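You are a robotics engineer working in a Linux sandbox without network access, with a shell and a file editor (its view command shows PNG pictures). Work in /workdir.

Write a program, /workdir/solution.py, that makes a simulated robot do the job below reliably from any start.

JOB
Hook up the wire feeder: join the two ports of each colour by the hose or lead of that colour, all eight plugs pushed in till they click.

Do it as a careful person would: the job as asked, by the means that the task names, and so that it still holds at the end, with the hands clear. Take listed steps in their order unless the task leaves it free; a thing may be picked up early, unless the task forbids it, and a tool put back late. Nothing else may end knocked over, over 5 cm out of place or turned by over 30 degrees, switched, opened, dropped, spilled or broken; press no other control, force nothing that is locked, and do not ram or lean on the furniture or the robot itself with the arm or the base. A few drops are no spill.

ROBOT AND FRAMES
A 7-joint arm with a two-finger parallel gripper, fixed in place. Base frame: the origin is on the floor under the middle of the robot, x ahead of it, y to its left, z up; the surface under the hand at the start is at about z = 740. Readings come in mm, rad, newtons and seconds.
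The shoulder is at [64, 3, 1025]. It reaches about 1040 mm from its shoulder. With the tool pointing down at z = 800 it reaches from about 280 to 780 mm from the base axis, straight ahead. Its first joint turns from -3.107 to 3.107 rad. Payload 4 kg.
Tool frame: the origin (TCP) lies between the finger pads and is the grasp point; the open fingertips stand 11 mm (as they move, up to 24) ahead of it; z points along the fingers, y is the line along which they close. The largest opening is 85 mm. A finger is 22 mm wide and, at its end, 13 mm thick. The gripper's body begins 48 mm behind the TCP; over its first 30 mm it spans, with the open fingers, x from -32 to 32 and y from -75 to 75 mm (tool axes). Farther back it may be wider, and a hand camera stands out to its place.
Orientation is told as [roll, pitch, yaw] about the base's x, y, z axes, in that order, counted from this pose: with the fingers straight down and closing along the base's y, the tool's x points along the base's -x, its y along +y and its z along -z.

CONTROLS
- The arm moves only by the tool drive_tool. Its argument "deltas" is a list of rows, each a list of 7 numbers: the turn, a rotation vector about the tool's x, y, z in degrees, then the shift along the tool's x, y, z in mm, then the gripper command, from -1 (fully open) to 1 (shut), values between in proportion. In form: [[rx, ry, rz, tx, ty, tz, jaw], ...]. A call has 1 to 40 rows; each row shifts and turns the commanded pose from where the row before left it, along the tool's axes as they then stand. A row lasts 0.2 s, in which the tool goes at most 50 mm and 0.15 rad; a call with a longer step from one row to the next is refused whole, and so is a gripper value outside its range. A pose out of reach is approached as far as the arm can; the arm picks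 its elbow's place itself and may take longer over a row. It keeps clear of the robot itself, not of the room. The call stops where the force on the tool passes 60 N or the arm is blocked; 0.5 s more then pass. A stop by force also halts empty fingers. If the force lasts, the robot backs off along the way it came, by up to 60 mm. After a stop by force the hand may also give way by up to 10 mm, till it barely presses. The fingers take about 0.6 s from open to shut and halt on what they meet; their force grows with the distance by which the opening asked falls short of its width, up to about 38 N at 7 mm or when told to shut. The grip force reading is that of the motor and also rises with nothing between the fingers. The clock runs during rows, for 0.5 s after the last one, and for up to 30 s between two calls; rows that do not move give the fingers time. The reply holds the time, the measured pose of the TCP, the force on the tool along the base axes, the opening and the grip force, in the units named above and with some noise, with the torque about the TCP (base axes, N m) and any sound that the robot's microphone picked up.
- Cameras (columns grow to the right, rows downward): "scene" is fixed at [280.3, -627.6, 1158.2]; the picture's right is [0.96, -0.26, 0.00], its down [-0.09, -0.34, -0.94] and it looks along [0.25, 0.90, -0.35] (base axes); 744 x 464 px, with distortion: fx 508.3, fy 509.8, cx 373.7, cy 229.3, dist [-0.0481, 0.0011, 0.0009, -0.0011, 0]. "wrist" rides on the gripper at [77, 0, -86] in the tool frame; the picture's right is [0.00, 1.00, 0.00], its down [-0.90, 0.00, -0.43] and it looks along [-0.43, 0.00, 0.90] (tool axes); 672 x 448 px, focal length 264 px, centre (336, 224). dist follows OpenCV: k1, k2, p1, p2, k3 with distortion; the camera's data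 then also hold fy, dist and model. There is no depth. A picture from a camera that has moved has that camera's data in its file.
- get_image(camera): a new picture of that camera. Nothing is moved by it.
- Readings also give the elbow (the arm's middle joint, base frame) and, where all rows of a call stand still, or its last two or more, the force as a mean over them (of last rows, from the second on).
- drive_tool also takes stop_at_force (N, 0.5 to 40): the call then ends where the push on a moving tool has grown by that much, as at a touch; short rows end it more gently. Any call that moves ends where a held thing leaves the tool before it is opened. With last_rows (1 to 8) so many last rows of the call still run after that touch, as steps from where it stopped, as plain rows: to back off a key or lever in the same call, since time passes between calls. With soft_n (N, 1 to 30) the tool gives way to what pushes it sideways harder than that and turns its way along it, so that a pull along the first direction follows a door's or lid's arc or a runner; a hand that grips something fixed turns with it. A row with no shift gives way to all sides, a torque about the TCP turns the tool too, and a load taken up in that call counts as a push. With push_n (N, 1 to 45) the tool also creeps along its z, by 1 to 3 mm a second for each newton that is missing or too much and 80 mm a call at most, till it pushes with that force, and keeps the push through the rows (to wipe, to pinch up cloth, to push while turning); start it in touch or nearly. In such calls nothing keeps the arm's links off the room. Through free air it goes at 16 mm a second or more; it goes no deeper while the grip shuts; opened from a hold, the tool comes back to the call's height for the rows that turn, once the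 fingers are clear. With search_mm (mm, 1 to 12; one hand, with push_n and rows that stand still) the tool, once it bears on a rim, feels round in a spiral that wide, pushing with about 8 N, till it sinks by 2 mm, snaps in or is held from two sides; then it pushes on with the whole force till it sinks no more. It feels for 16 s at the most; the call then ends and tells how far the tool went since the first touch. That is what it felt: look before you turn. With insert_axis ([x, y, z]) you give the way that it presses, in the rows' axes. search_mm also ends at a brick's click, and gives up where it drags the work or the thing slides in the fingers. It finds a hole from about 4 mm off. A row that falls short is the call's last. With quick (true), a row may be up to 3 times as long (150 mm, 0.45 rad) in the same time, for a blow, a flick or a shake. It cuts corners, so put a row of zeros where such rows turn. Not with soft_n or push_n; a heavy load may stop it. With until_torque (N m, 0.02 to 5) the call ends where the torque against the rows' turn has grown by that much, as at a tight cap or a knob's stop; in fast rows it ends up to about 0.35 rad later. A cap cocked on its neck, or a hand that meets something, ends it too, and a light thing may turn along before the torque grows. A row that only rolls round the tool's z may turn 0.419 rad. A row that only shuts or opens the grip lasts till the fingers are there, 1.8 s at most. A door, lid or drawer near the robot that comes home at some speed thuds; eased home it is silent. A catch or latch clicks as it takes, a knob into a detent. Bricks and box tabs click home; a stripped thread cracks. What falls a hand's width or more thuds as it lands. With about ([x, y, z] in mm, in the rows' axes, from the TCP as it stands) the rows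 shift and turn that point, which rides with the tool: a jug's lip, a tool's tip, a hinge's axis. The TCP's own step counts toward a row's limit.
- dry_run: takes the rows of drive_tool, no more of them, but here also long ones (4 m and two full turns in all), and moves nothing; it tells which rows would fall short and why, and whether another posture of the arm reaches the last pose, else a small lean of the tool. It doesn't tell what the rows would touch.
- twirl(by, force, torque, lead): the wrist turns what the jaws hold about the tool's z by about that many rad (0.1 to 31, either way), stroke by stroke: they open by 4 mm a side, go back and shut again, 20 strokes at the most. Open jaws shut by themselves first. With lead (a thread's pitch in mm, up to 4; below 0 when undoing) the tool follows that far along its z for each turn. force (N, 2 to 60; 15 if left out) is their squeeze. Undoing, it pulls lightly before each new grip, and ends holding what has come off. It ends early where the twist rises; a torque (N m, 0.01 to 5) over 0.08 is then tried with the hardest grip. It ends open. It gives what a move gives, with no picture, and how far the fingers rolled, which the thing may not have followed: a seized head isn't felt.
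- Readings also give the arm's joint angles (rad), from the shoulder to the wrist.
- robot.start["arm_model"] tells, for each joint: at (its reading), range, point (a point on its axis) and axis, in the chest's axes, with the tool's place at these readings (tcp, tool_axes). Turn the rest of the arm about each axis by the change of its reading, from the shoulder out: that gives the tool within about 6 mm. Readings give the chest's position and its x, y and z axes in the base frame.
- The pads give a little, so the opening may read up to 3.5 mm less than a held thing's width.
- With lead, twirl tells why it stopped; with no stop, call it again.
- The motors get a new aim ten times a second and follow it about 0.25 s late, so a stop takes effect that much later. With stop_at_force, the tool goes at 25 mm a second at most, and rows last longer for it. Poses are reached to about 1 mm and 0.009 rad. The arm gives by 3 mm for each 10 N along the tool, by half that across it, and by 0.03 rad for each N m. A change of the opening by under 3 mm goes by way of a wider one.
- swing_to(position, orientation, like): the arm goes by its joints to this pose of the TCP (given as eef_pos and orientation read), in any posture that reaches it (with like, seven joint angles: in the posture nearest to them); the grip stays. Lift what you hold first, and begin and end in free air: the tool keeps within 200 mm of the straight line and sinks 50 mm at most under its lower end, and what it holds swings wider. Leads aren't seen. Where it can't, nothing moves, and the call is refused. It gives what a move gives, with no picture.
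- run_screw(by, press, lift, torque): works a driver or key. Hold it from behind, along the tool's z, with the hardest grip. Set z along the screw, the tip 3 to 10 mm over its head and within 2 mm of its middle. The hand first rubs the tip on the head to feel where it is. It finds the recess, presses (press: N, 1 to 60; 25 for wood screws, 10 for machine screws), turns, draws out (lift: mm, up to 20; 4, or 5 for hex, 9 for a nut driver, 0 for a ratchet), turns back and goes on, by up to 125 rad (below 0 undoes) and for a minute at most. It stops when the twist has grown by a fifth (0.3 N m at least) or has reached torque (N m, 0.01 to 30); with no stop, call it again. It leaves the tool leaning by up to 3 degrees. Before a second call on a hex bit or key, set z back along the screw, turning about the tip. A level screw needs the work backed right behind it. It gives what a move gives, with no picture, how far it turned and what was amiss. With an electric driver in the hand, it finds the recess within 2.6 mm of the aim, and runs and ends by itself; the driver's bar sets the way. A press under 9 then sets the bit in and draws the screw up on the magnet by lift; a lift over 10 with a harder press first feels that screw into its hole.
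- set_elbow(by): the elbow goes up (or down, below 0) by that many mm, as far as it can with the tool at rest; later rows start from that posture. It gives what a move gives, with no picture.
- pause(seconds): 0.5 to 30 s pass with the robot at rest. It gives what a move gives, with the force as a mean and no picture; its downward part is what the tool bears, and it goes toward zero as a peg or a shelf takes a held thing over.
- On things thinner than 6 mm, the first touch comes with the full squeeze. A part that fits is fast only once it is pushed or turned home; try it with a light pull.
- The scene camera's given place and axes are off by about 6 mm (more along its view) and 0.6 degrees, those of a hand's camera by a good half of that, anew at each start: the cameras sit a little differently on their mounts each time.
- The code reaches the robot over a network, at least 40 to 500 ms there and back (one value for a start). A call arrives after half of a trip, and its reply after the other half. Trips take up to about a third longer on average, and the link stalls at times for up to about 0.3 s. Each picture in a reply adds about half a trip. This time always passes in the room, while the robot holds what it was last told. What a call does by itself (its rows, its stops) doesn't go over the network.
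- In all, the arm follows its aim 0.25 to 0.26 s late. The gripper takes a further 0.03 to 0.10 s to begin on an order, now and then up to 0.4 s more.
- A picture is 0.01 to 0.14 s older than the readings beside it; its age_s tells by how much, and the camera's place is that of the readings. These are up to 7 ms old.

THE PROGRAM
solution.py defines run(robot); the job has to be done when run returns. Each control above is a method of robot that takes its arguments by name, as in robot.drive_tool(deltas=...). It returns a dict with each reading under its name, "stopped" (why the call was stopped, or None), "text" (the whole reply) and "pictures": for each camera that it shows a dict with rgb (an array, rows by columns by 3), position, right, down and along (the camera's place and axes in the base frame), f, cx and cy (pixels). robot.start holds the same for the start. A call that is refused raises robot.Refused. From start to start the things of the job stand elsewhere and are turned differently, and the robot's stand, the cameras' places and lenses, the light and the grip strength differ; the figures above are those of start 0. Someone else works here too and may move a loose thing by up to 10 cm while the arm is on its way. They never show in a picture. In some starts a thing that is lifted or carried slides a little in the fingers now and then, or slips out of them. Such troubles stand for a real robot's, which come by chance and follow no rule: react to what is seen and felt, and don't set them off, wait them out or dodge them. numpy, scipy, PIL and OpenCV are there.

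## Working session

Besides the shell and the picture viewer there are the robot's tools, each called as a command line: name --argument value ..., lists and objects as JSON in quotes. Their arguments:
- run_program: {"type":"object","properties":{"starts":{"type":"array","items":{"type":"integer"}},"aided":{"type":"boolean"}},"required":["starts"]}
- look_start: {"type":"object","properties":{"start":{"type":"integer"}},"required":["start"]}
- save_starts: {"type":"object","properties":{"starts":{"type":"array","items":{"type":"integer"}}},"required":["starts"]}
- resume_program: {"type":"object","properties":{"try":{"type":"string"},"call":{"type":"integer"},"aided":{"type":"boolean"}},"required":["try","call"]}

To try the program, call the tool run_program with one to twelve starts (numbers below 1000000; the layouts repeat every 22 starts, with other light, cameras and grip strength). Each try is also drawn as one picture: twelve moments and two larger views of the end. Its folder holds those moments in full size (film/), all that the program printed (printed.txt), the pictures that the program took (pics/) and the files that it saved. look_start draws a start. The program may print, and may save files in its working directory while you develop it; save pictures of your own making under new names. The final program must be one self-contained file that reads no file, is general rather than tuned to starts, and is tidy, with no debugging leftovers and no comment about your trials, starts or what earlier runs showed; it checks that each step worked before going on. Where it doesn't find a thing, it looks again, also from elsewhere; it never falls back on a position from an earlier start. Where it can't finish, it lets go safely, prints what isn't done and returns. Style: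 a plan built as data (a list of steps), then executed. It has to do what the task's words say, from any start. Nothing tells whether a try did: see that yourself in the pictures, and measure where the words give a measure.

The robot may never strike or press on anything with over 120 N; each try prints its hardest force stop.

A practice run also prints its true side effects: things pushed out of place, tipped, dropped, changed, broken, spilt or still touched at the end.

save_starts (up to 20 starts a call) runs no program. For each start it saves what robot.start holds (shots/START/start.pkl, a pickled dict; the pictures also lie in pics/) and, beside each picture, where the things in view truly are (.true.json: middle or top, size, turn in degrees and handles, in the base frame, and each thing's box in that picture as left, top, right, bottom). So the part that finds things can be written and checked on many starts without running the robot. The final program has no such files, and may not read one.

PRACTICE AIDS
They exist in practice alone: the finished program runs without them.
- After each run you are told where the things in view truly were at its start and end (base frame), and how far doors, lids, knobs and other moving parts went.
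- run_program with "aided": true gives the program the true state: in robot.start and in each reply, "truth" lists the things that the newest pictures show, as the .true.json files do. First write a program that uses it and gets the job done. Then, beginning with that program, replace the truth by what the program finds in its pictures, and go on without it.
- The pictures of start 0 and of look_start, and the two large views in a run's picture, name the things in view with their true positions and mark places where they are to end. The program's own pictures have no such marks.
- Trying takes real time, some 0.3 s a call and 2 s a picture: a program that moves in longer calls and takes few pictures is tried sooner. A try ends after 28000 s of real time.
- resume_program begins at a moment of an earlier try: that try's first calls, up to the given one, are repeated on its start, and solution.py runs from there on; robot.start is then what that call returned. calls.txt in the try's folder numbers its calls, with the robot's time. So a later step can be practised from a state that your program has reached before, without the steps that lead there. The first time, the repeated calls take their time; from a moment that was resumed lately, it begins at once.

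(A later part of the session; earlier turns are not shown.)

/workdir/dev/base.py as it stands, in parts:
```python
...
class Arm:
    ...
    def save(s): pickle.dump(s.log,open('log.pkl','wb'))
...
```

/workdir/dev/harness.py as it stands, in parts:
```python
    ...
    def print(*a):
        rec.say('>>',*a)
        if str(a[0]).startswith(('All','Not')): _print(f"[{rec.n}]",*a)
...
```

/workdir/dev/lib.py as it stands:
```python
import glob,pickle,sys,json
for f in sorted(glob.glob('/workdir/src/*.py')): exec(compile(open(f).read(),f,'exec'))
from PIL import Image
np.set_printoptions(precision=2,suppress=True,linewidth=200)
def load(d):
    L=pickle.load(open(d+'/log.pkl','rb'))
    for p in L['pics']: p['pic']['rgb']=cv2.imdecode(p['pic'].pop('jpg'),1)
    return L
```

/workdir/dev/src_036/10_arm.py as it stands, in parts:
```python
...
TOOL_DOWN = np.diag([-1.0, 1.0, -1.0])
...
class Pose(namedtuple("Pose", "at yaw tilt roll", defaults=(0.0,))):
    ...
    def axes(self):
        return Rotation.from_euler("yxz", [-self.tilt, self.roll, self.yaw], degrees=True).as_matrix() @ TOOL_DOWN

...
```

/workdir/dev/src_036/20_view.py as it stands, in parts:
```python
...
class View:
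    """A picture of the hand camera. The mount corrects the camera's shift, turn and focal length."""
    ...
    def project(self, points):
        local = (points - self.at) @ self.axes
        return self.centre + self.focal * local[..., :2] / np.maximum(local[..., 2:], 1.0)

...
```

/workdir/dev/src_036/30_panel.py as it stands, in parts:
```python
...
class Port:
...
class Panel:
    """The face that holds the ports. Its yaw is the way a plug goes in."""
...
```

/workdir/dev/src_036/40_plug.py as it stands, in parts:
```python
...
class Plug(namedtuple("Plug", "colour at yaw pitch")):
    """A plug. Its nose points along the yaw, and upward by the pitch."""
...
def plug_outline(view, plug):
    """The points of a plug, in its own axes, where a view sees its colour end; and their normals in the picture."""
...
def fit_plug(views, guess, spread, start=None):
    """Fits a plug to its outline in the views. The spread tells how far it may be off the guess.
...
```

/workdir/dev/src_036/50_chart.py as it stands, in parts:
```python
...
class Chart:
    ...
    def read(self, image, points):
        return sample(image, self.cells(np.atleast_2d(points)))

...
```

run_program --starts '[349,330,331,333,336,338,340,342,343,346,347,348]'

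```text
start 349: the program ran to its end; ended at 1622 s after 1047 calls; force stops 0; side effects: hu blue lead a on the floor; hu blue lead b on the floor; hu green lead b on the floor; hu yellow lead a on the floor; hu yellow lead b on the floor; hu green lead a is still touched; picture: runs/037_start349/film.png
truly, at the start (base frame, mm): red water hose middle [334.0, 397.0, 744.0]; red hose plug middle [219.0, 512.0, 749.0], turned 46.0 degrees; red hose plug middle [455.0, 289.0, 749.0], turned -134.0 degrees; blue water hose middle [395.0, 101.0, 744.0]; blue hose plug middle [289.0, 263.0, 749.0], turned 42.0 degrees; blue hose plug middle [512.0, -55.0, 749.0], turned -150.0 degrees; green gas hose middle [451.0, 125.0, 744.0]; green hose plug middle [357.0, 257.0, 749.0], turned 35.0 degrees; green hose plug middle [561.0, 6.0, 749.0], turned -138.0 degrees; yellow control lead middle [633.0, 74.0, 744.0]; yellow plug middle [504.0, 219.0, 749.0], turned 46.0 degrees; yellow plug middle [783.0, -47.0, 749.0], turned -134.0 degrees
truly, at the end (base frame, mm): red water hose middle [369.0, 333.0, 770.0]; red hose plug middle [405.0, 426.0, 780.0], turned -45.0 degrees; red hose plug middle [460.0, 371.0, 780.0], turned -44.0 degrees; green gas hose middle [245.0, 31.0, 59.0]; green hose plug middle [126.0, -12.0, 159.0], turned 50.0 degrees; green hose plug middle [389.0, 69.0, 9.0], turned -82.0 degrees; yellow control lead middle [311.0, 197.0, 8.0]; yellow plug middle [251.0, 13.0, 9.0], turned -22.0 degrees
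[1047] Not done: a yellow port has no plug; a green port has no plug; a green port has no plug; a yellow port has no plug; a blue port has no plug; a blue port has no plug.

start 330: the program ran to its end; ended at 932 s after 425 calls; force stops 0; side effects: none; picture: runs/037_start330/film.png
truly, at the start (base frame, mm): red water hose middle [627.0, 300.0, 744.0]; red hose plug middle [643.0, 461.0, 749.0], turned -1.0 degrees; red hose plug middle [585.0, 143.0, 749.0], turned 160.0 degrees; blue water hose middle [542.0, 497.0, 744.0]; blue hose plug middle [587.0, 685.0, 749.0], turned -8.0 degrees; blue hose plug middle [533.0, 304.0, 749.0], turned 177.0 degrees; green gas hose middle [515.0, 43.0, 744.0]; green hose plug middle [483.0, 203.0, 749.0], turned 13.0 degrees; green hose plug middle [556.0, -114.0, 749.0], turned -167.0 degrees; yellow control lead middle [442.0, 25.0, 744.0]; yellow plug middle [413.0, 216.0, 749.0], turned 13.0 degrees; yellow plug middle [503.0, -158.0, 749.0], turned -167.0 degrees
truly, at the end (base frame, mm): red water hose middle [547.0, 327.0, 769.0]; red hose plug middle [638.0, 365.0, 780.0], turned -91.0 degrees; red hose plug middle [638.0, 287.0, 780.0], turned -90.0 degrees; blue water hose middle [541.0, 327.0, 765.0]; blue hose plug middle [638.0, 425.0, 780.0], turned -90.0 degrees; blue hose plug middle [638.0, 229.0, 780.0], turned -90.0 degrees; green gas hose middle [547.0, 78.0, 767.0]; green hose plug middle [637.0, 113.0, 780.0], turned -90.0 degrees; green hose plug middle [637.0, 39.0, 780.0], turned -89.0 degrees; yellow control lead middle [542.0, 65.0, 771.0]; yellow plug middle [638.0, 171.0, 780.0], turned -90.0 degrees; yellow plug middle [637.0, -40.0, 780.0], turned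 -90.0 degrees
[425] All eight plugs are in.

start 331: the program ran to its end; ended at 1110 s after 648 calls; force stops 0; side effects: hu blue lead a on the floor; hu blue lead b on the floor; picture: runs/037_start331/film.png
truly, at the start (base frame, mm): red water hose middle [508.0, 311.0, 744.0]; red hose plug middle [546.0, 469.0, 749.0], turned -12.0 degrees; red hose plug middle [481.0, 151.0, 749.0], turned 168.0 degrees; blue water hose middle [389.0, 362.0, 744.0]; blue hose plug middle [398.0, 555.0, 749.0], turned 2.0 degrees; blue hose plug middle [413.0, 171.0, 749.0], turned -178.0 degrees; green gas hose middle [593.0, -37.0, 746.0]; green hose plug middle [552.0, 121.0, 749.0], turned 19.0 degrees; green hose plug middle [640.0, -193.0, 749.0], turned -167.0 degrees; yellow control lead middle [590.0, -95.0, 744.0]; yellow plug middle [625.0, 94.0, 749.0], turned -5.0 degrees; yellow plug middle [592.0, -287.0, 749.0], turned 176.0 degrees
truly, at the end (base frame, mm): red water hose middle [547.0, 326.0, 772.0]; red hose plug middle [637.0, 365.0, 780.0], turned -91.0 degrees; red hose plug middle [637.0, 287.0, 780.0], turned -89.0 degrees; blue water hose middle [431.0, 93.0, 4.0]; blue hose plug middle [316.0, 210.0, 9.0], turned 62.0 degrees; green gas hose middle [546.0, 78.0, 773.0]; green hose plug middle [637.0, 113.0, 780.0], turned -90.0 degrees; green hose plug middle [637.0, 40.0, 780.0], turned -90.0 degrees; yellow control lead middle [543.0, 65.0, 767.0]; yellow plug middle [637.0, 170.0, 780.0], turned -89.0 degrees; yellow plug middle [637.0, -40.0, 780.0], turned -91.0 degrees
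[648] Not done: a blue port has no plug; a blue port has no plug.

start 333: the program ran to its end; ended at 1354 s after 640 calls; force stops 0; side effects: hu blue lead a on the floor; hu blue lead b on the floor; picture: runs/037_start333/film.png
truly, at the start (base frame, mm): red water hose middle [599.0, 323.0, 744.0]; red hose plug middle [590.0, 485.0, 749.0], turned 5.0 degrees; red hose plug middle [618.0, 161.0, 749.0], turned -175.0 degrees; blue water hose middle [479.0, 398.0, 744.0]; blue hose plug middle [538.0, 582.0, 749.0], turned -13.0 degrees; blue hose plug middle [451.0, 207.0, 749.0], turned 167.0 degrees; green gas hose middle [601.0, -30.0, 744.0]; green hose plug middle [571.0, 130.0, 749.0], turned 12.0 degrees; green hose plug middle [639.0, -188.0, 749.0], turned -168.0 degrees; yellow control lead middle [486.0, -82.0, 744.0]; yellow plug middle [509.0, 110.0, 749.0], turned -2.0 degrees; yellow plug middle [495.0, -275.0, 749.0], turned 178.0 degrees
truly, at the end (base frame, mm): red water hose middle [547.0, 324.0, 770.0]; red hose plug middle [638.0, 365.0, 780.0], turned -90.0 degrees; red hose plug middle [637.0, 286.0, 780.0], turned -89.0 degrees; green gas hose middle [547.0, 79.0, 767.0]; green hose plug middle [637.0, 113.0, 780.0], turned -90.0 degrees; green hose plug middle [638.0, 40.0, 780.0], turned -90.0 degrees; yellow control lead middle [542.0, 65.0, 770.0]; yellow plug middle [637.0, 170.0, 780.0], turned -89.0 degrees; yellow plug middle [637.0, -40.0, 780.0], turned -90.0 degrees
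[640] Not done: a blue port has no plug; a blue port has no plug.

start 336: the program ran to its end; ended at 1033 s after 614 calls; force stops 0; side effects: hu blue lead a on the floor; hu blue lead b is still touched; picture: runs/037_start336/film.png
truly, at the start (base frame, mm): red water hose middle [362.0, 264.0, 744.0]; red hose plug middle [299.0, 414.0, 749.0], turned 24.0 degrees; red hose plug middle [433.0, 118.0, 749.0], turned -156.0 degrees; blue water hose middle [212.0, 324.0, 744.0]; blue hose plug middle [89.0, 473.0, 749.0], turned 45.0 degrees; blue hose plug middle [359.0, 198.0, 749.0], turned -136.0 degrees; green gas hose middle [709.0, 124.0, 744.0]; green hose plug middle [578.0, 221.0, 749.0], turned 55.0 degrees; green hose plug middle [844.0, 35.0, 749.0], turned -125.0 degrees; yellow control lead middle [614.0, 172.0, 746.0]; yellow plug middle [451.0, 278.0, 749.0], turned 62.0 degrees; yellow plug middle [792.0, 99.0, 749.0], turned -118.0 degrees
truly, at the end (base frame, mm): red water hose middle [368.0, 334.0, 772.0]; red hose plug middle [405.0, 426.0, 780.0], turned -45.0 degrees; red hose plug middle [460.0, 371.0, 780.0], turned -45.0 degrees; green gas hose middle [541.0, 161.0, 771.0]; green hose plug middle [583.0, 248.0, 780.0], turned -45.0 degrees; green hose plug middle [635.0, 196.0, 780.0], turned -45.0 degrees; yellow control lead middle [555.0, 145.0, 773.0]; yellow plug middle [542.0, 289.0, 780.0], turned -44.0 degrees; yellow plug middle [691.0, 140.0, 780.0], turned -45.0 degrees
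[614] Not done: a blue port has no plug; a blue port has no plug.

start 338: the program ran to its end; ended at 1222 s after 617 calls; force stops 0; side effects: hu blue lead a on the floor; hu blue lead b on the floor; picture: runs/037_start338/film.png
truly, at the start (base frame, mm): red water hose middle [614.0, 376.0, 744.0]; red hose plug middle [664.0, 531.0, 749.0], turned -16.0 degrees; red hose plug middle [573.0, 219.0, 749.0], turned 164.0 degrees; blue water hose middle [401.0, 331.0, 744.0]; blue hose plug middle [426.0, 523.0, 749.0], turned -2.0 degrees; blue hose plug middle [410.0, 138.0, 749.0], turned 178.0 degrees; green gas hose middle [486.0, 4.0, 744.0]; green hose plug middle [491.0, 166.0, 749.0], turned 0.0 degrees; green hose plug middle [491.0, -159.0, 749.0], turned 180.0 degrees; yellow control lead middle [620.0, -15.0, 744.0]; yellow plug middle [623.0, 178.0, 749.0], turned 4.0 degrees; yellow plug middle [649.0, -206.0, 749.0], turned -176.0 degrees
truly, at the end (base frame, mm): red water hose middle [547.0, 326.0, 771.0]; red hose plug middle [637.0, 365.0, 780.0], turned -91.0 degrees; red hose plug middle [638.0, 287.0, 780.0], turned -90.0 degrees; green gas hose middle [551.0, 91.0, 772.0]; green hose plug middle [638.0, 113.0, 780.0], turned -90.0 degrees; green hose plug middle [637.0, 40.0, 780.0], turned -90.0 degrees; yellow control lead middle [542.0, 72.0, 775.0]; yellow plug middle [637.0, 170.0, 780.0], turned -88.0 degrees; yellow plug middle [637.0, -40.0, 780.0], turned -92.0 degrees
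[617] Not done: a blue port has no plug; a blue port has no plug.

start 340: the program ran to its end; ended at 1563 s after 876 calls; force stops 0; side effects: hu blue lead a on the floor; hu yellow lead a on the floor; hu yellow lead b on the floor; picture: runs/037_start340/film.png
truly, at the start (base frame, mm): red water hose middle [348.0, 394.0, 744.0]; red hose plug middle [245.0, 519.0, 749.0], turned 41.0 degrees; red hose plug middle [460.0, 276.0, 749.0], turned -139.0 degrees; blue water hose middle [283.0, 297.0, 744.0]; blue hose plug middle [165.0, 450.0, 749.0], turned 43.0 degrees; blue hose plug middle [426.0, 167.0, 749.0], turned -137.0 degrees; green gas hose middle [652.0, 115.0, 744.0]; green hose plug middle [539.0, 232.0, 749.0], turned 45.0 degrees; green hose plug middle [770.0, 3.0, 749.0], turned -135.0 degrees; yellow control lead middle [518.0, 46.0, 744.0]; yellow plug middle [367.0, 167.0, 749.0], turned 56.0 degrees; yellow plug middle [686.0, -49.0, 749.0], turned -124.0 degrees
truly, at the end (base frame, mm): red water hose middle [367.0, 334.0, 776.0]; red hose plug middle [405.0, 426.0, 780.0], turned 135.0 degrees; red hose plug middle [460.0, 371.0, 780.0], turned 135.0 degrees; green gas hose middle [544.0, 157.0, 770.0]; green hose plug middle [583.0, 248.0, 780.0], turned -45.0 degrees; green hose plug middle [635.0, 196.0, 780.0], turned -44.0 degrees
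[876] Not done: a yellow port has no plug; a yellow port has no plug; a blue port has no plug; a blue port has no plug.

start 342: the program ran to its end; ended at 1370 s after 771 calls; force stops 0; side effects: hu yellow lead b on the floor; picture: runs/037_start342/film.png
truly, at the start (base frame, mm): red water hose middle [584.0, 327.0, 744.0]; red hose plug middle [564.0, 489.0, 749.0], turned 9.0 degrees; red hose plug middle [614.0, 167.0, 749.0], turned -171.0 degrees; blue water hose middle [637.0, 523.0, 744.0]; blue hose plug middle [684.0, 711.0, 749.0], turned -9.0 degrees; blue hose plug middle [622.0, 331.0, 749.0], turned 171.0 degrees; green gas hose middle [453.0, 92.0, 744.0]; green hose plug middle [488.0, 251.0, 749.0], turned -11.0 degrees; green hose plug middle [426.0, -68.0, 749.0], turned 169.0 degrees; yellow control lead middle [538.0, -92.0, 744.0]; yellow plug middle [539.0, 101.0, 749.0], turned 5.0 degrees; yellow plug middle [570.0, -283.0, 749.0], turned -175.0 degrees
truly, at the end (base frame, mm): red water hose middle [550.0, 312.0, 771.0]; red hose plug middle [637.0, 365.0, 780.0], turned -90.0 degrees; red hose plug middle [637.0, 287.0, 780.0], turned -90.0 degrees; blue water hose middle [541.0, 325.0, 767.0]; blue hose plug middle [637.0, 424.0, 780.0], turned -88.0 degrees; blue hose plug middle [637.0, 229.0, 780.0], turned -90.0 degrees; green gas hose middle [551.0, 87.0, 793.0]; green hose plug middle [637.0, 113.0, 780.0], turned -89.0 degrees; green hose plug middle [637.0, 39.0, 780.0], turned -88.0 degrees; yellow plug middle [170.0, -17.0, 56.0], turned 44.0 degrees
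[771] Not done: a yellow port has no plug; a yellow port has no plug.

start 343: the program ran to its end; ended at 1344 s after 856 calls; force stops 0; side effects: hu blue lead a on the floor; hu blue lead b on the floor; hu yellow lead a on the floor; hu yellow lead b on the floor; picture: runs/037_start343/film.png
truly, at the start (base frame, mm): red water hose middle [581.0, 456.0, 744.0]; red hose plug middle [568.0, 618.0, 749.0], turned 6.0 degrees; red hose plug middle [603.0, 294.0, 749.0], turned -174.0 degrees; blue water hose middle [488.0, 470.0, 744.0]; blue hose plug middle [503.0, 662.0, 749.0], turned 0.0 degrees; blue hose plug middle [506.0, 277.0, 749.0], turned -180.0 degrees; green gas hose middle [563.0, 3.0, 744.0]; green hose plug middle [570.0, 165.0, 749.0], turned -1.0 degrees; green hose plug middle [565.0, -159.0, 749.0], turned 179.0 degrees; yellow control lead middle [493.0, -68.0, 744.0]; yellow plug middle [452.0, 121.0, 749.0], turned 17.0 degrees; yellow plug middle [564.0, -247.0, 749.0], turned -163.0 degrees
truly, at the end (base frame, mm): red water hose middle [548.0, 316.0, 781.0]; red hose plug middle [638.0, 365.0, 780.0], turned -90.0 degrees; red hose plug middle [637.0, 287.0, 779.0], turned -90.0 degrees; green gas hose middle [546.0, 80.0, 771.0]; green hose plug middle [637.0, 113.0, 780.0], turned -90.0 degrees; green hose plug middle [637.0, 40.0, 780.0], turned -90.0 degrees; yellow plug middle [271.0, 313.0, 9.0], turned 44.0 degrees
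[856] Not done: a yellow port has no plug; a yellow port has no plug; a blue port has no plug; a blue port has no plug.

start 346: the program ran to its end; ended at 1521 s after 811 calls; force stops 0; side effects: hu blue lead a on the floor; hu blue lead b on the floor; hu yellow lead a on the floor; hu yellow lead b on the floor; picture: runs/037_start346/film.png
truly, at the start (base frame, mm): red water hose middle [347.0, 406.0, 744.0]; red hose plug middle [227.0, 516.0, 749.0], turned 49.0 degrees; red hose plug middle [473.0, 303.0, 749.0], turned -131.0 degrees; blue water hose middle [251.0, 271.0, 744.0]; blue hose plug middle [100.0, 391.0, 749.0], turned 57.0 degrees; blue hose plug middle [421.0, 179.0, 749.0], turned -124.0 degrees; green gas hose middle [643.0, 120.0, 744.0]; green hose plug middle [522.0, 230.0, 749.0], turned 49.0 degrees; green hose plug middle [768.0, 18.0, 749.0], turned -131.0 degrees; yellow control lead middle [446.0, 40.0, 744.0]; yellow plug middle [334.0, 197.0, 749.0], turned 40.0 degrees; yellow plug middle [583.0, -97.0, 749.0], turned -140.0 degrees
truly, at the end (base frame, mm): red water hose middle [369.0, 334.0, 771.0]; red hose plug middle [405.0, 426.0, 780.0], turned -45.0 degrees; red hose plug middle [460.0, 371.0, 780.0], turned -44.0 degrees; green gas hose middle [542.0, 159.0, 770.0]; green hose plug middle [583.0, 248.0, 780.0], turned -46.0 degrees; green hose plug middle [635.0, 196.0, 780.0], turned -45.0 degrees
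[811] Not done: a yellow port has no plug; a yellow port has no plug; a blue port has no plug; a blue port has no plug.

start 347: the program ran to its end; ended at 1437 s after 827 calls; force stops 0; side effects: hu blue lead a on the floor; hu green lead b on the floor; picture: runs/037_start347/film.png
truly, at the start (base frame, mm): red water hose middle [341.0, 478.0, 744.0]; red hose plug middle [237.0, 602.0, 749.0], turned 42.0 degrees; red hose plug middle [453.0, 359.0, 749.0], turned -138.0 degrees; blue water hose middle [286.0, 417.0, 744.0]; blue hose plug middle [180.0, 578.0, 749.0], turned 38.0 degrees; blue hose plug middle [418.0, 275.0, 749.0], turned -142.0 degrees; green gas hose middle [511.0, 127.0, 744.0]; green hose plug middle [378.0, 219.0, 749.0], turned 57.0 degrees; green hose plug middle [650.0, 42.0, 749.0], turned -123.0 degrees; yellow control lead middle [673.0, 65.0, 744.0]; yellow plug middle [517.0, 178.0, 749.0], turned 59.0 degrees; yellow plug middle [846.0, -21.0, 749.0], turned -121.0 degrees
truly, at the end (base frame, mm): red water hose middle [369.0, 334.0, 772.0]; red hose plug middle [404.0, 426.0, 780.0], turned -46.0 degrees; red hose plug middle [460.0, 371.0, 780.0], turned -45.0 degrees; yellow control lead middle [550.0, 147.0, 767.0]; yellow plug middle [542.0, 289.0, 780.0], turned -45.0 degrees; yellow plug middle [691.0, 140.0, 780.0], turned -45.0 degrees
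[827] Not done: a green port has no plug; a green port has no plug; a blue port has no plug; a blue port has no plug.

start 348: the program ran to its end; ended at 887 s after 426 calls; force stops 0; side effects: none; picture: runs/037_start348/film.png
truly, at the start (base frame, mm): red water hose middle [627.0, 449.0, 744.0]; red hose plug middle [666.0, 607.0, 749.0], turned -12.0 degrees; red hose plug middle [597.0, 290.0, 749.0], turned 168.0 degrees; blue water hose middle [511.0, 471.0, 744.0]; blue hose plug middle [521.0, 664.0, 749.0], turned 2.0 degrees; blue hose plug middle [533.0, 279.0, 749.0], turned -178.0 degrees; green gas hose middle [575.0, -6.0, 744.0]; green hose plug middle [571.0, 157.0, 749.0], turned 3.0 degrees; green hose plug middle [588.0, -168.0, 749.0], turned -177.0 degrees; yellow control lead middle [444.0, -7.0, 744.0]; yellow plug middle [502.0, 177.0, 749.0], turned -13.0 degrees; yellow plug middle [418.0, -198.0, 749.0], turned 167.0 degrees
truly, at the end (base frame, mm): red water hose middle [547.0, 324.0, 772.0]; red hose plug middle [637.0, 365.0, 780.0], turned -90.0 degrees; red hose plug middle [638.0, 287.0, 780.0], turned -90.0 degrees; blue water hose middle [541.0, 327.0, 767.0]; blue hose plug middle [638.0, 425.0, 780.0], turned -90.0 degrees; blue hose plug middle [638.0, 229.0, 780.0], turned -90.0 degrees; green gas hose middle [547.0, 79.0, 770.0]; green hose plug middle [638.0, 113.0, 780.0], turned -90.0 degrees; green hose plug middle [637.0, 39.0, 780.0], turned -89.0 degrees; yellow control lead middle [545.0, 63.0, 789.0]; yellow plug middle [637.0, 170.0, 780.0], turned 89.0 degrees; yellow plug middle [637.0, -40.0, 780.0], turned -91.0 degrees
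[426] All eight plugs are in.
```

```bash
cd /workdir && for d in runs/037_start*; do echo == $d; grep -n -e 'INJECTED' -e thud -e '] plug_in' -e '] shift' -e RESCUE $d/log.txt | sed -e 's/ stop_at_force.*heard/ heard/' -e 's/ p\[.*heard/ heard/' | cut -d: -f2- | cut -c1-120 | awk '/thud/{print p2; print p1; print; n++; if(n>=2) exit} {p2=p1;p1=$0}'; done
```

```text
== runs/037_start330
== runs/037_start331
[330 669s] plug_in ('blue', (-8, 238, 749.1), '->', (30, 0, 780.1))
[344 714s] >> connect: INJECTED give-up blue
   347 721.0 drive 16 heard: thud, thud | 
== runs/037_start333
[320 772s] plug_in ('blue', (12, 212, 748.7), '->', (30, 0, 779.7))
[336 826s] >> connect: INJECTED give-up blue
   340 835.0 drive 3  heard: thud, thud | 
== runs/037_start336
[297 596s] plug_in ('blue', (51, 208, 749.6), '->', (30, 0, 780.6))
[310 638s] >> connect: INJECTED give-up blue
   314 645.7 drive 3  heard: thud, thud | 
== runs/037_start338
[297 688s] plug_in ('blue', (-55, 251, 749.4), '->', (30, 0, 780.4))
[313 748s] >> connect: INJECTED give-up blue
   316 755.0 drive 16 heard: thud, thud | 
== runs/037_start340
[260 570s] plug_in ('blue', (-26, 181, 748.6), '->', (30, 0, 779.6))
[274 615s] >> connect: INJECTED give-up blue
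   278 624.1 drive 3  heard: thud, thud | 
[366 756s] plug_in ('yellow', (-18, 239, 748.6), '->', (-28, 0, 779.6))
[380 805s] >> connect: INJECTED give-up yellow
   383 812.0 drive 16 heard: thud, thud | 
== runs/037_start342
[462 933s] shift ('yellow', (-217, 268, 765.7), 19, 22.0, '->', (-229, 182, 765.7), 74)
[481 969s] plug_in ('yellow', (-182, 125, 749.6), '->', (-28, 0, 780.6))
   497 1011.8 drive 3  heard: thud, thud | 
== runs/037_start343
[227 458s] plug_in ('yellow', (-96, 207, 749.1), '->', (-28, 0, 780.1))
[242 510s] >> connect: INJECTED give-up yellow
   246 518.2 drive 3  heard: thud, thud | 
[334 628s] plug_in ('blue', (117, 164, 749.1), '->', (30, 0, 780.1))
[347 681s] >> connect: INJECTED give-up blue
   352 691.6 drive 15  heard: thud, thud | 
== runs/037_start346
[190 447s] plug_in ('blue', (-19, 194, 749.7), '->', (30, 0, 780.7))
[206 498s] >> connect: INJECTED give-up blue
   210 506.8 drive 3  heard: thud | 
[298 649s] plug_in ('yellow', (51, 266, 749.7), '->', (-28, 0, 780.7))
[315 707s] >> connect: INJECTED give-up yellow
   318 714.6 drive 16 heard: thud, thud | 
== runs/037_start347
[124 276s] plug_in ('green', (32, 179, 748.4), '->', (-86, 0, 779.4))
[140 326s] >> connect: INJECTED give-up green
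   145 337.9 drive 17  heard: thud, thud, thud | 
[315 639s] plug_in ('blue', (88, 163, 748.4), '->', (30, 0, 779.4))
[331 691s] >> connect: INJECTED give-up blue
   336 703.1 drive 16  heard: thud, thud, thud | 
== runs/037_start348
== runs/037_start349
[130 278s] plug_in ('blue', (-243, 276, 748.5), '->', (30, 0, 779.5))
[146 343s] >> connect: INJECTED give-up blue
   149 349.6 drive 16 heard: thud, thud | 
[238 472s] plug_in ('green', (74, 169, 748.5), '->', (-86, 0, 779.5))
[253 520s] >> connect: INJECTED give-up green
   256 527.1 drive 16 heard: thud, thud | 
```

```bash
cd /workdir && cp dev/src_036/* src/ && cat src/30_panel.py | sed -n 1,75p; cat dev/t5.py; cat src/20_view.py | sed -n 1,50p
```

```text
# --------------------------------------------------------------------------------- the panel

class Port:
    def __init__(self, colour, at):
        self.colour, self.at, self.taken, self.clicked = colour, at, False, False


class Panel:
    """The face that holds the ports. Its yaw is the way a plug goes in."""

    def __init__(self, yaw, ports):
        self.yaw, self.inward, self.along = yaw, heading(yaw), heading(yaw + 90)
        self.ports = sorted(ports, key=lambda port: port.at @ self.along)
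        self.origin = at_height(np.mean([port.at for port in ports], 0), 0.0)
        self.bench_z = self.ports[0].at[2] - PORT_HEIGHT
        self.ends = (self.s(self.ports[0].at) - 40.0, self.s(self.ports[-1].at) + 40.0)

    def place(self, s, d, z):
        s, d, z = (np.asarray(value, float)[..., None] for value in (s, d, z))
        return self.origin + s * self.along - d * self.inward + z * UP

    def s(self, points):
        return (points - self.origin) @ self.along

    def d(self, points):
        return (self.origin - points) @ self.inward

    def clearance(self, pose, width):
        """How far the hand stays from the port blocks, the machines behind them and the seated plugs."""
        points = pose.at + hand_points(width) @ pose.axes.T
        s, d, height = self.s(points), self.d(points), points[:, 2] - self.bench_z
        beside = np.maximum(self.ends[0] - s, s - self.ends[1])
        gaps = [np.max([beside, d, height - BLOCK_HEIGHT], 0), np.max([beside, d + 20, height - 270], 0)]
        for port in self.ports:
            radius, length = (10.0, SEATED_D + BOOT_END) if port.taken else (13.0, 3.0)
            gaps.append(np.maximum(np.hypot(s - self.s(port.at), height - PORT_HEIGHT) - radius, d - length))
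        return float(np.min(gaps))

    def hose_gap(self, at):
        """How far a place is, seen from above, from where the hoses of the seated plugs run clear of the bench."""
        return min((np.hypot(self.s(at) - self.s(port.at), max(0.0, self.d(at) - 140))
                    for port in self.ports if port.taken), default=np.inf)

    def ports_of(self, colour, taken=(False, True)):
        return [port for port in self.ports if port.colour == colour and port.taken in taken]

    def ports_within(self, colour):
        """The ports between the two of a colour."""
        first, last = (self.ports.index(port) for port in self.ports_of(colour))
        return self.ports[first + 1:last]


def find_rings(view):
    """The ports that a view shows: coloured rings of the right size on a dark ground."""
    rings = []
    for colour, mask in view.masks.items():
        for outline in cv2.findContours(mask.astype(np.uint8), cv2.RETR_EXTERNAL, cv2.CHAIN_APPROX_NONE)[0]:
            hull = cv2.convexHull(outline)
            if len(hull) < 7:
                continue
            centre, sizes, angle = cv2.fitEllipse(hull)
            if not 0 < min(sizes) <= max(sizes) < 300:
                continue
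            at = view.cast(centre, (BENCH_Z + PORT_HEIGHT) * UP, UP)
            depth = (at - view.at) @ view.axes[:, 2]
            if not 0.8 < max(sizes) * depth / view.focal / (2 * RING_RADIUS) < 1.35:
                continue
            turns = np.linspace(0, 2 * np.pi, 32, endpoint=False)
            spokes = np.column_stack([np.cos(turns), np.sin(turns)]) * sizes / 2
            spokes = spokes @ np.array([heading(angle)[:2], heading(angle + 90)[:2]])
            inside, rim = (sample(mask, centre + spokes * share) for share in (0.45, 0.85))
            ground = np.percentile(sample(view.value, centre + spokes * 1.25), 70)
            if (inside.mean() < 0.25 and rim.mean() > 0.55
                    and ground < 0.7 * np.median(sample(view.value, centre + spokes * 0.85))):
                rings.append(Port(colour, at))
# offline: planner on logged charts
exec(open('dev/lib.py').read())
import time
class R: start=pickle.load(open('shots/0/start.pkl','rb'))
arm=Arm(R)
def charts(d):
    L=load(d); P=Panel(L['yaw'],[Port(c,a) for c,a in L['ports']])
    def get(i):
        n,tk,k=L['charts'][i]
        for p,t in zip(P.ports,tk): p.taken=t
        return P,[View(p['pic'],L['mount'],p['reading']['opening']) for p in L['pics'][n-k:n]]
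    return L,get
def sd(P,at): return (round(float(P.s(at))),round(float(P.d(at))))
def show(P,m):
    if not m: return None
    x=''
    if m.action=='shift': c,sp,g,t=m.arguments; x=(round(g.pose.yaw-P.yaw),g.pose.tilt,g.width,sd(P,t.at),round(t.yaw-P.yaw))
    if m.action=='plug_in': g,pe=pl.plug_grip(m.arguments[0]); x=(g.pose.tilt,g.width,g.pose.roll,pe,pe and (lambda a: a is not None and sd(P,a))(pl.bare_place(m.arguments[0]._replace(yaw=g.pose.yaw),g.pose.tilt)))
    return round(m.cost),m.action,sd(P,m.at),x
if __name__=='__main__':
  for a in sys.argv[1:]:
    d,i=a.split(':'); L,get=charts('runs/'+d); P,V=get(int(i)); pl=Planner(arm,Chart(P,V),[])
    print(a,[int(has_plug(V,P,p)) for p in P.ports],[int(p.taken) for p in P.ports])
    for c in COLOURS:
        if P.ports_of(c,[False]): t=time.time(); m=pl.next_move(c); print('  ',c,show(P,m),round(time.time()-t,1))
# ------------------------------------------------------------------------------ the pictures

# For each colour: the middle and half width of its hues, and its least saturation.
HUES = {"red": (0, 18, 0.42), "green": (137, 27, 0.38), "blue": (221, 16, 0.50), "yellow": (53, 13, 0.54)}
# For each colour: a mix of red, green and blue that is high on it and low on all that is near it.
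CONTRAST = {"red": (1.0, -1.0, 0.0), "green": (-1.0, 1.0, 0.0), "blue": (-0.5, -0.5, 1.0), "yellow": (0.5, 0.7, -1.5)}
FINGER_DEPTH = 115.0


class View:
    """A picture of the hand camera. The mount corrects the camera's shift, turn and focal length."""

    def __init__(self, picture, mount, opening):
        self.rgb, self.opening = picture["rgb"], opening
        self.centre = np.array([picture["cx"], picture["cy"]], float)
        axes = np.column_stack([picture[name] for name in ("right", "down", "along")])
        self.given = (np.array(picture["position"], float), Rotation.from_matrix(axes).as_matrix(), picture["f"])
        self.remount(mount)
        hsv = cv2.cvtColor(cv2.GaussianBlur(self.rgb.astype(np.float32), (0, 0), 0.6), cv2.COLOR_RGB2HSV)
        hue, saturation, self.value = hsv[..., 0], hsv[..., 1], hsv[..., 2]
        self.masks = {colour: (np.abs(wrap(hue - middle)) < half) & (saturation > least) & (self.value > 35)
                      for colour, (middle, half, least) in HUES.items()}
        self.black = self.value < 0.45 * np.percentile(self.value, 65)
        self.wood = (hue > 20) & (hue < 85) & (saturation > 0.08) & (saturation < 0.5) & (self.value > 45)

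    def remount(self, mount):
        at, axes, focal = self.given
        self.at = at + axes @ mount[:3]
        self.axes = axes @ Rotation.from_rotvec(mount[3:6], degrees=True).as_matrix()
        self.focal = focal + mount[6]
        self.between_fingers = self.centre[0] - mount[0] * self.focal / FINGER_DEPTH

    def project(self, points):
        local = (points - self.at) @ self.axes
        return self.centre + self.focal * local[..., :2] / np.maximum(local[..., 2:], 1.0)

    def cast(self, pixels, origin, normal):
        """Where the pixels' rays meet a plane."""
        flat = (np.asarray(pixels, float) - self.centre) / self.focal
        rays = np.concatenate([flat, np.ones_like(flat[..., :1])], -1) @ self.axes.T
        return self.at + rays * (((origin - self.at) @ normal) / (rays @ normal))[..., None]

    def clear(self, pixels):
        """Tells for each pixel whether it is in the picture and not on the hand."""
        column, row = pixels[..., 0], pixels[..., 1]
        across, below = np.abs(column - self.between_fingers), row - self.centre[1] - 18 - 0.15 * self.opening
        finger = (below > 0) & (across > 0.97 * self.opening - 6) & (across < 1.15 * self.opening + 40 + 1.6 * below)
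        return (np.abs(column - self.centre[0]) < self.centre[0] - 4) & (row > 3) & (below < 90) & ~finger

    def chroma(self, colour):
```

```bash
cd /workdir && cat > dev/t29.py <<'E'
# offline: refit slid plugs with more starts
exec(open('dev/lib.py').read())
import time,re,glob
ims=[]
for d in sys.argv[1:]:
    L=load('runs/'+d); P=Panel(L['yaw'],[Port(c,a) for c,a in L['ports']])
    ns=[int(m) for m in re.findall(r'\[(\d+) \d+s\] >> .*sit well',open(f'runs/{d}/log.txt').read())]
    for n in ns:
        i=[k for k,p in enumerate(L['pics']) if p['n']==n][0]; p=L['pics'][i]
        f=[f for f in L['fits'] if f[0]==i+1][0]; guess=Plug(*f[2]); spread=f[3]
        v=View(p['pic'],L['mount'],p['reading']['opening'])
        at=np.array(p['reading']['eef_pos']); axes=Rotation.from_euler('xyz',p['reading']['orientation']).as_matrix()@TOOL_DOWN
        t=time.time(); res=[]
        for x in (-19,-12,-5,5,12):
            for pitch in (-20,0,20):
                pl,sh=fit_plug([v],guess,spread,[x,0,0,0,pitch]); res.append((round(sh,2),x,pitch,((pl.at-at)@axes).round(1),round(pl.pitch),pl))
        res.sort(key=lambda r:-r[0]); print(d,n,round(time.time()-t,1),'s',p['reading']['opening'])
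        for r in res[:5]: print('   ',r[:5])
        im=np.ascontiguousarray(v.rgb.copy()); pl=res[0][5]
        pts,_=plug_outline(v,pl)
        im=cv2.resize(im[130:330,236:436],None,fx=2,fy=2,interpolation=cv2.INTER_CUBIC)
        for q in v.project(pl.at+pts@pl.axes.T): cv2.circle(im,tuple(((q-[236,130])*2+.5).round().astype(int)),1,(255,0,255),-1)
        ims.append(im)
while len(ims)%4: ims.append(0*ims[0])
Image.fromarray(np.vstack([np.hstack(ims[i:i+4]) for i in range(0,len(ims),4)])).save('v/m.png')
E
python3 dev/t29.py 025_start93 029_start167 029_start169 036_start327 022_start11 022_start13 022_start21
```

```text
Traceback (most recent call last):
  File "/workdir/dev/t29.py", line 6, in <module>
    L=load('runs/'+d); P=Panel(L['yaw'],[Port(c,a) for c,a in L['ports']])
  File "<string>", line 6, in load
FileNotFoundError: [Errno 2] No such file or directory: 'runs/025_start93/log.pkl'
```

View /workdir/v/m.png

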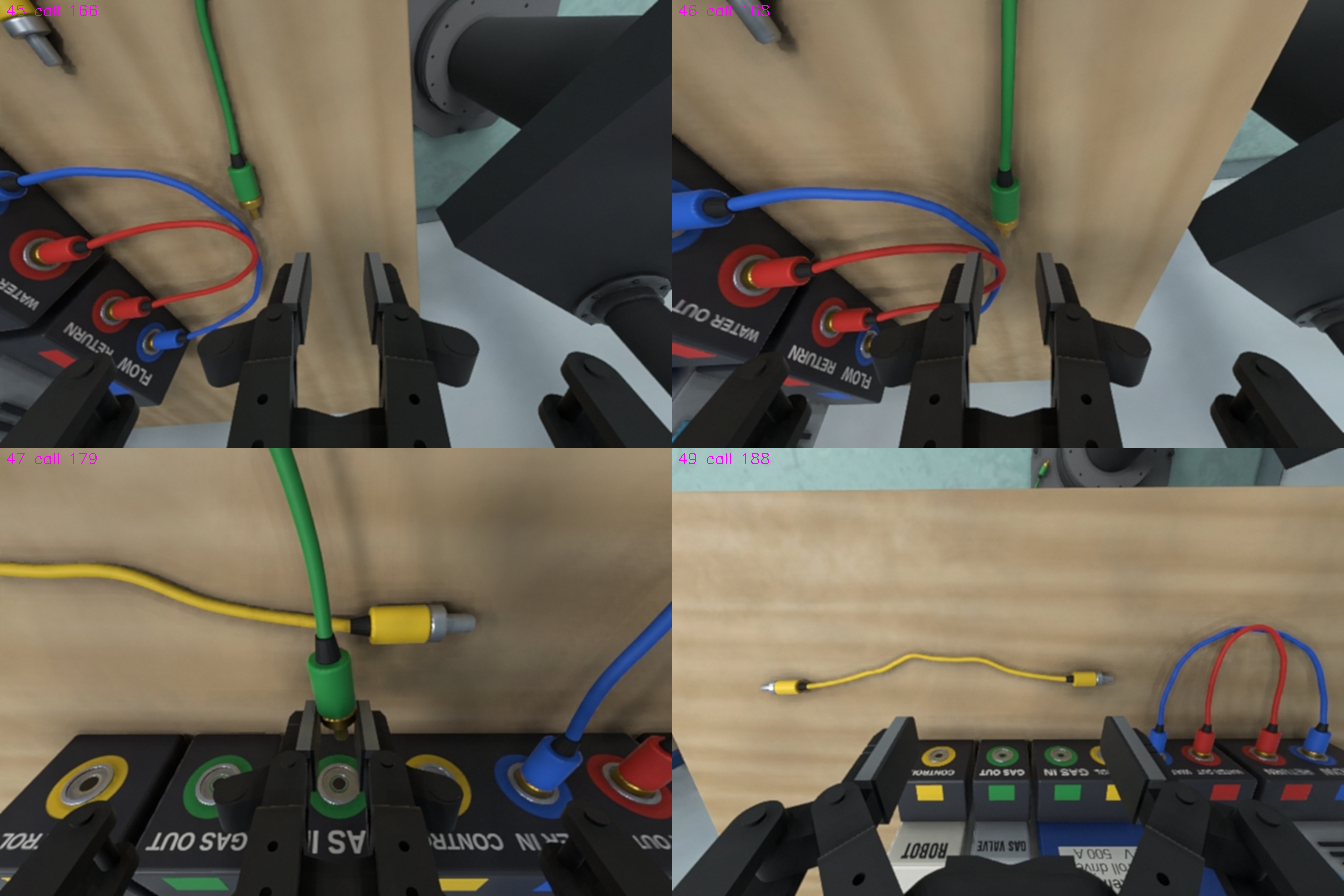

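```bash
cd /workdir && ls runs/02[259]_start{93,167,169,11,13,21}/log.pkl 2>/dev/null; df -h . | tail -1; python3 dev/t29.py 029_start167 029_start169 036_start327
```

```text
runs/022_start21/log.pkl
runs/029_start167/log.pkl
runs/029_start169/log.pkl
/dev/vda        252G   11G   71G  13% /
029_start167 130 2.2 s 18.2
    (1.0, -19, 0, array([16.7, -0.2, 16.1]), 1)
    (1.0, -19, 20, array([16.7, -0.2, 16.1]), 1)
    (1.0, -12, 0, array([16.8, -0.2, 16. ]), 1)
    (1.0, -12, 20, array([16.8, -0.2, 16.1]), 1)
    (0.91, -19, -20, array([16.8, -0.2, 16. ]), 1)
029_start169 40 2.9 s 17.9
    (1.0, -19, -20, array([19.8, -0.2, 14.4]), 0)
    (1.0, -19, 0, array([19.8, -0.2, 14.4]), 0)
    (1.0, -19, 20, array([19.8, -0.2, 14.4]), 0)
    (0.65, -12, -20, array([18. , -0.1, 15.3]), -8)
    (0.56, -12, 20, array([13.8, -0.1, 15.2]), 34)
036_start327 179 2.5 s 18.4
    (0.65, -19, -20, array([21.6, -2. , 13.9]), -10)
    (0.5, -19, 20, array([18. , -1.5, 13.8]), 38)
    (0.44, -19, 0, array([17.4, -1.5, 15.1]), -3)
    (0.42, -12, 20, array([15.3, -1.3, 15.8]), -7)
    (0.4, -12, -20, array([12.3, -1. , 16.6]), -9)
```

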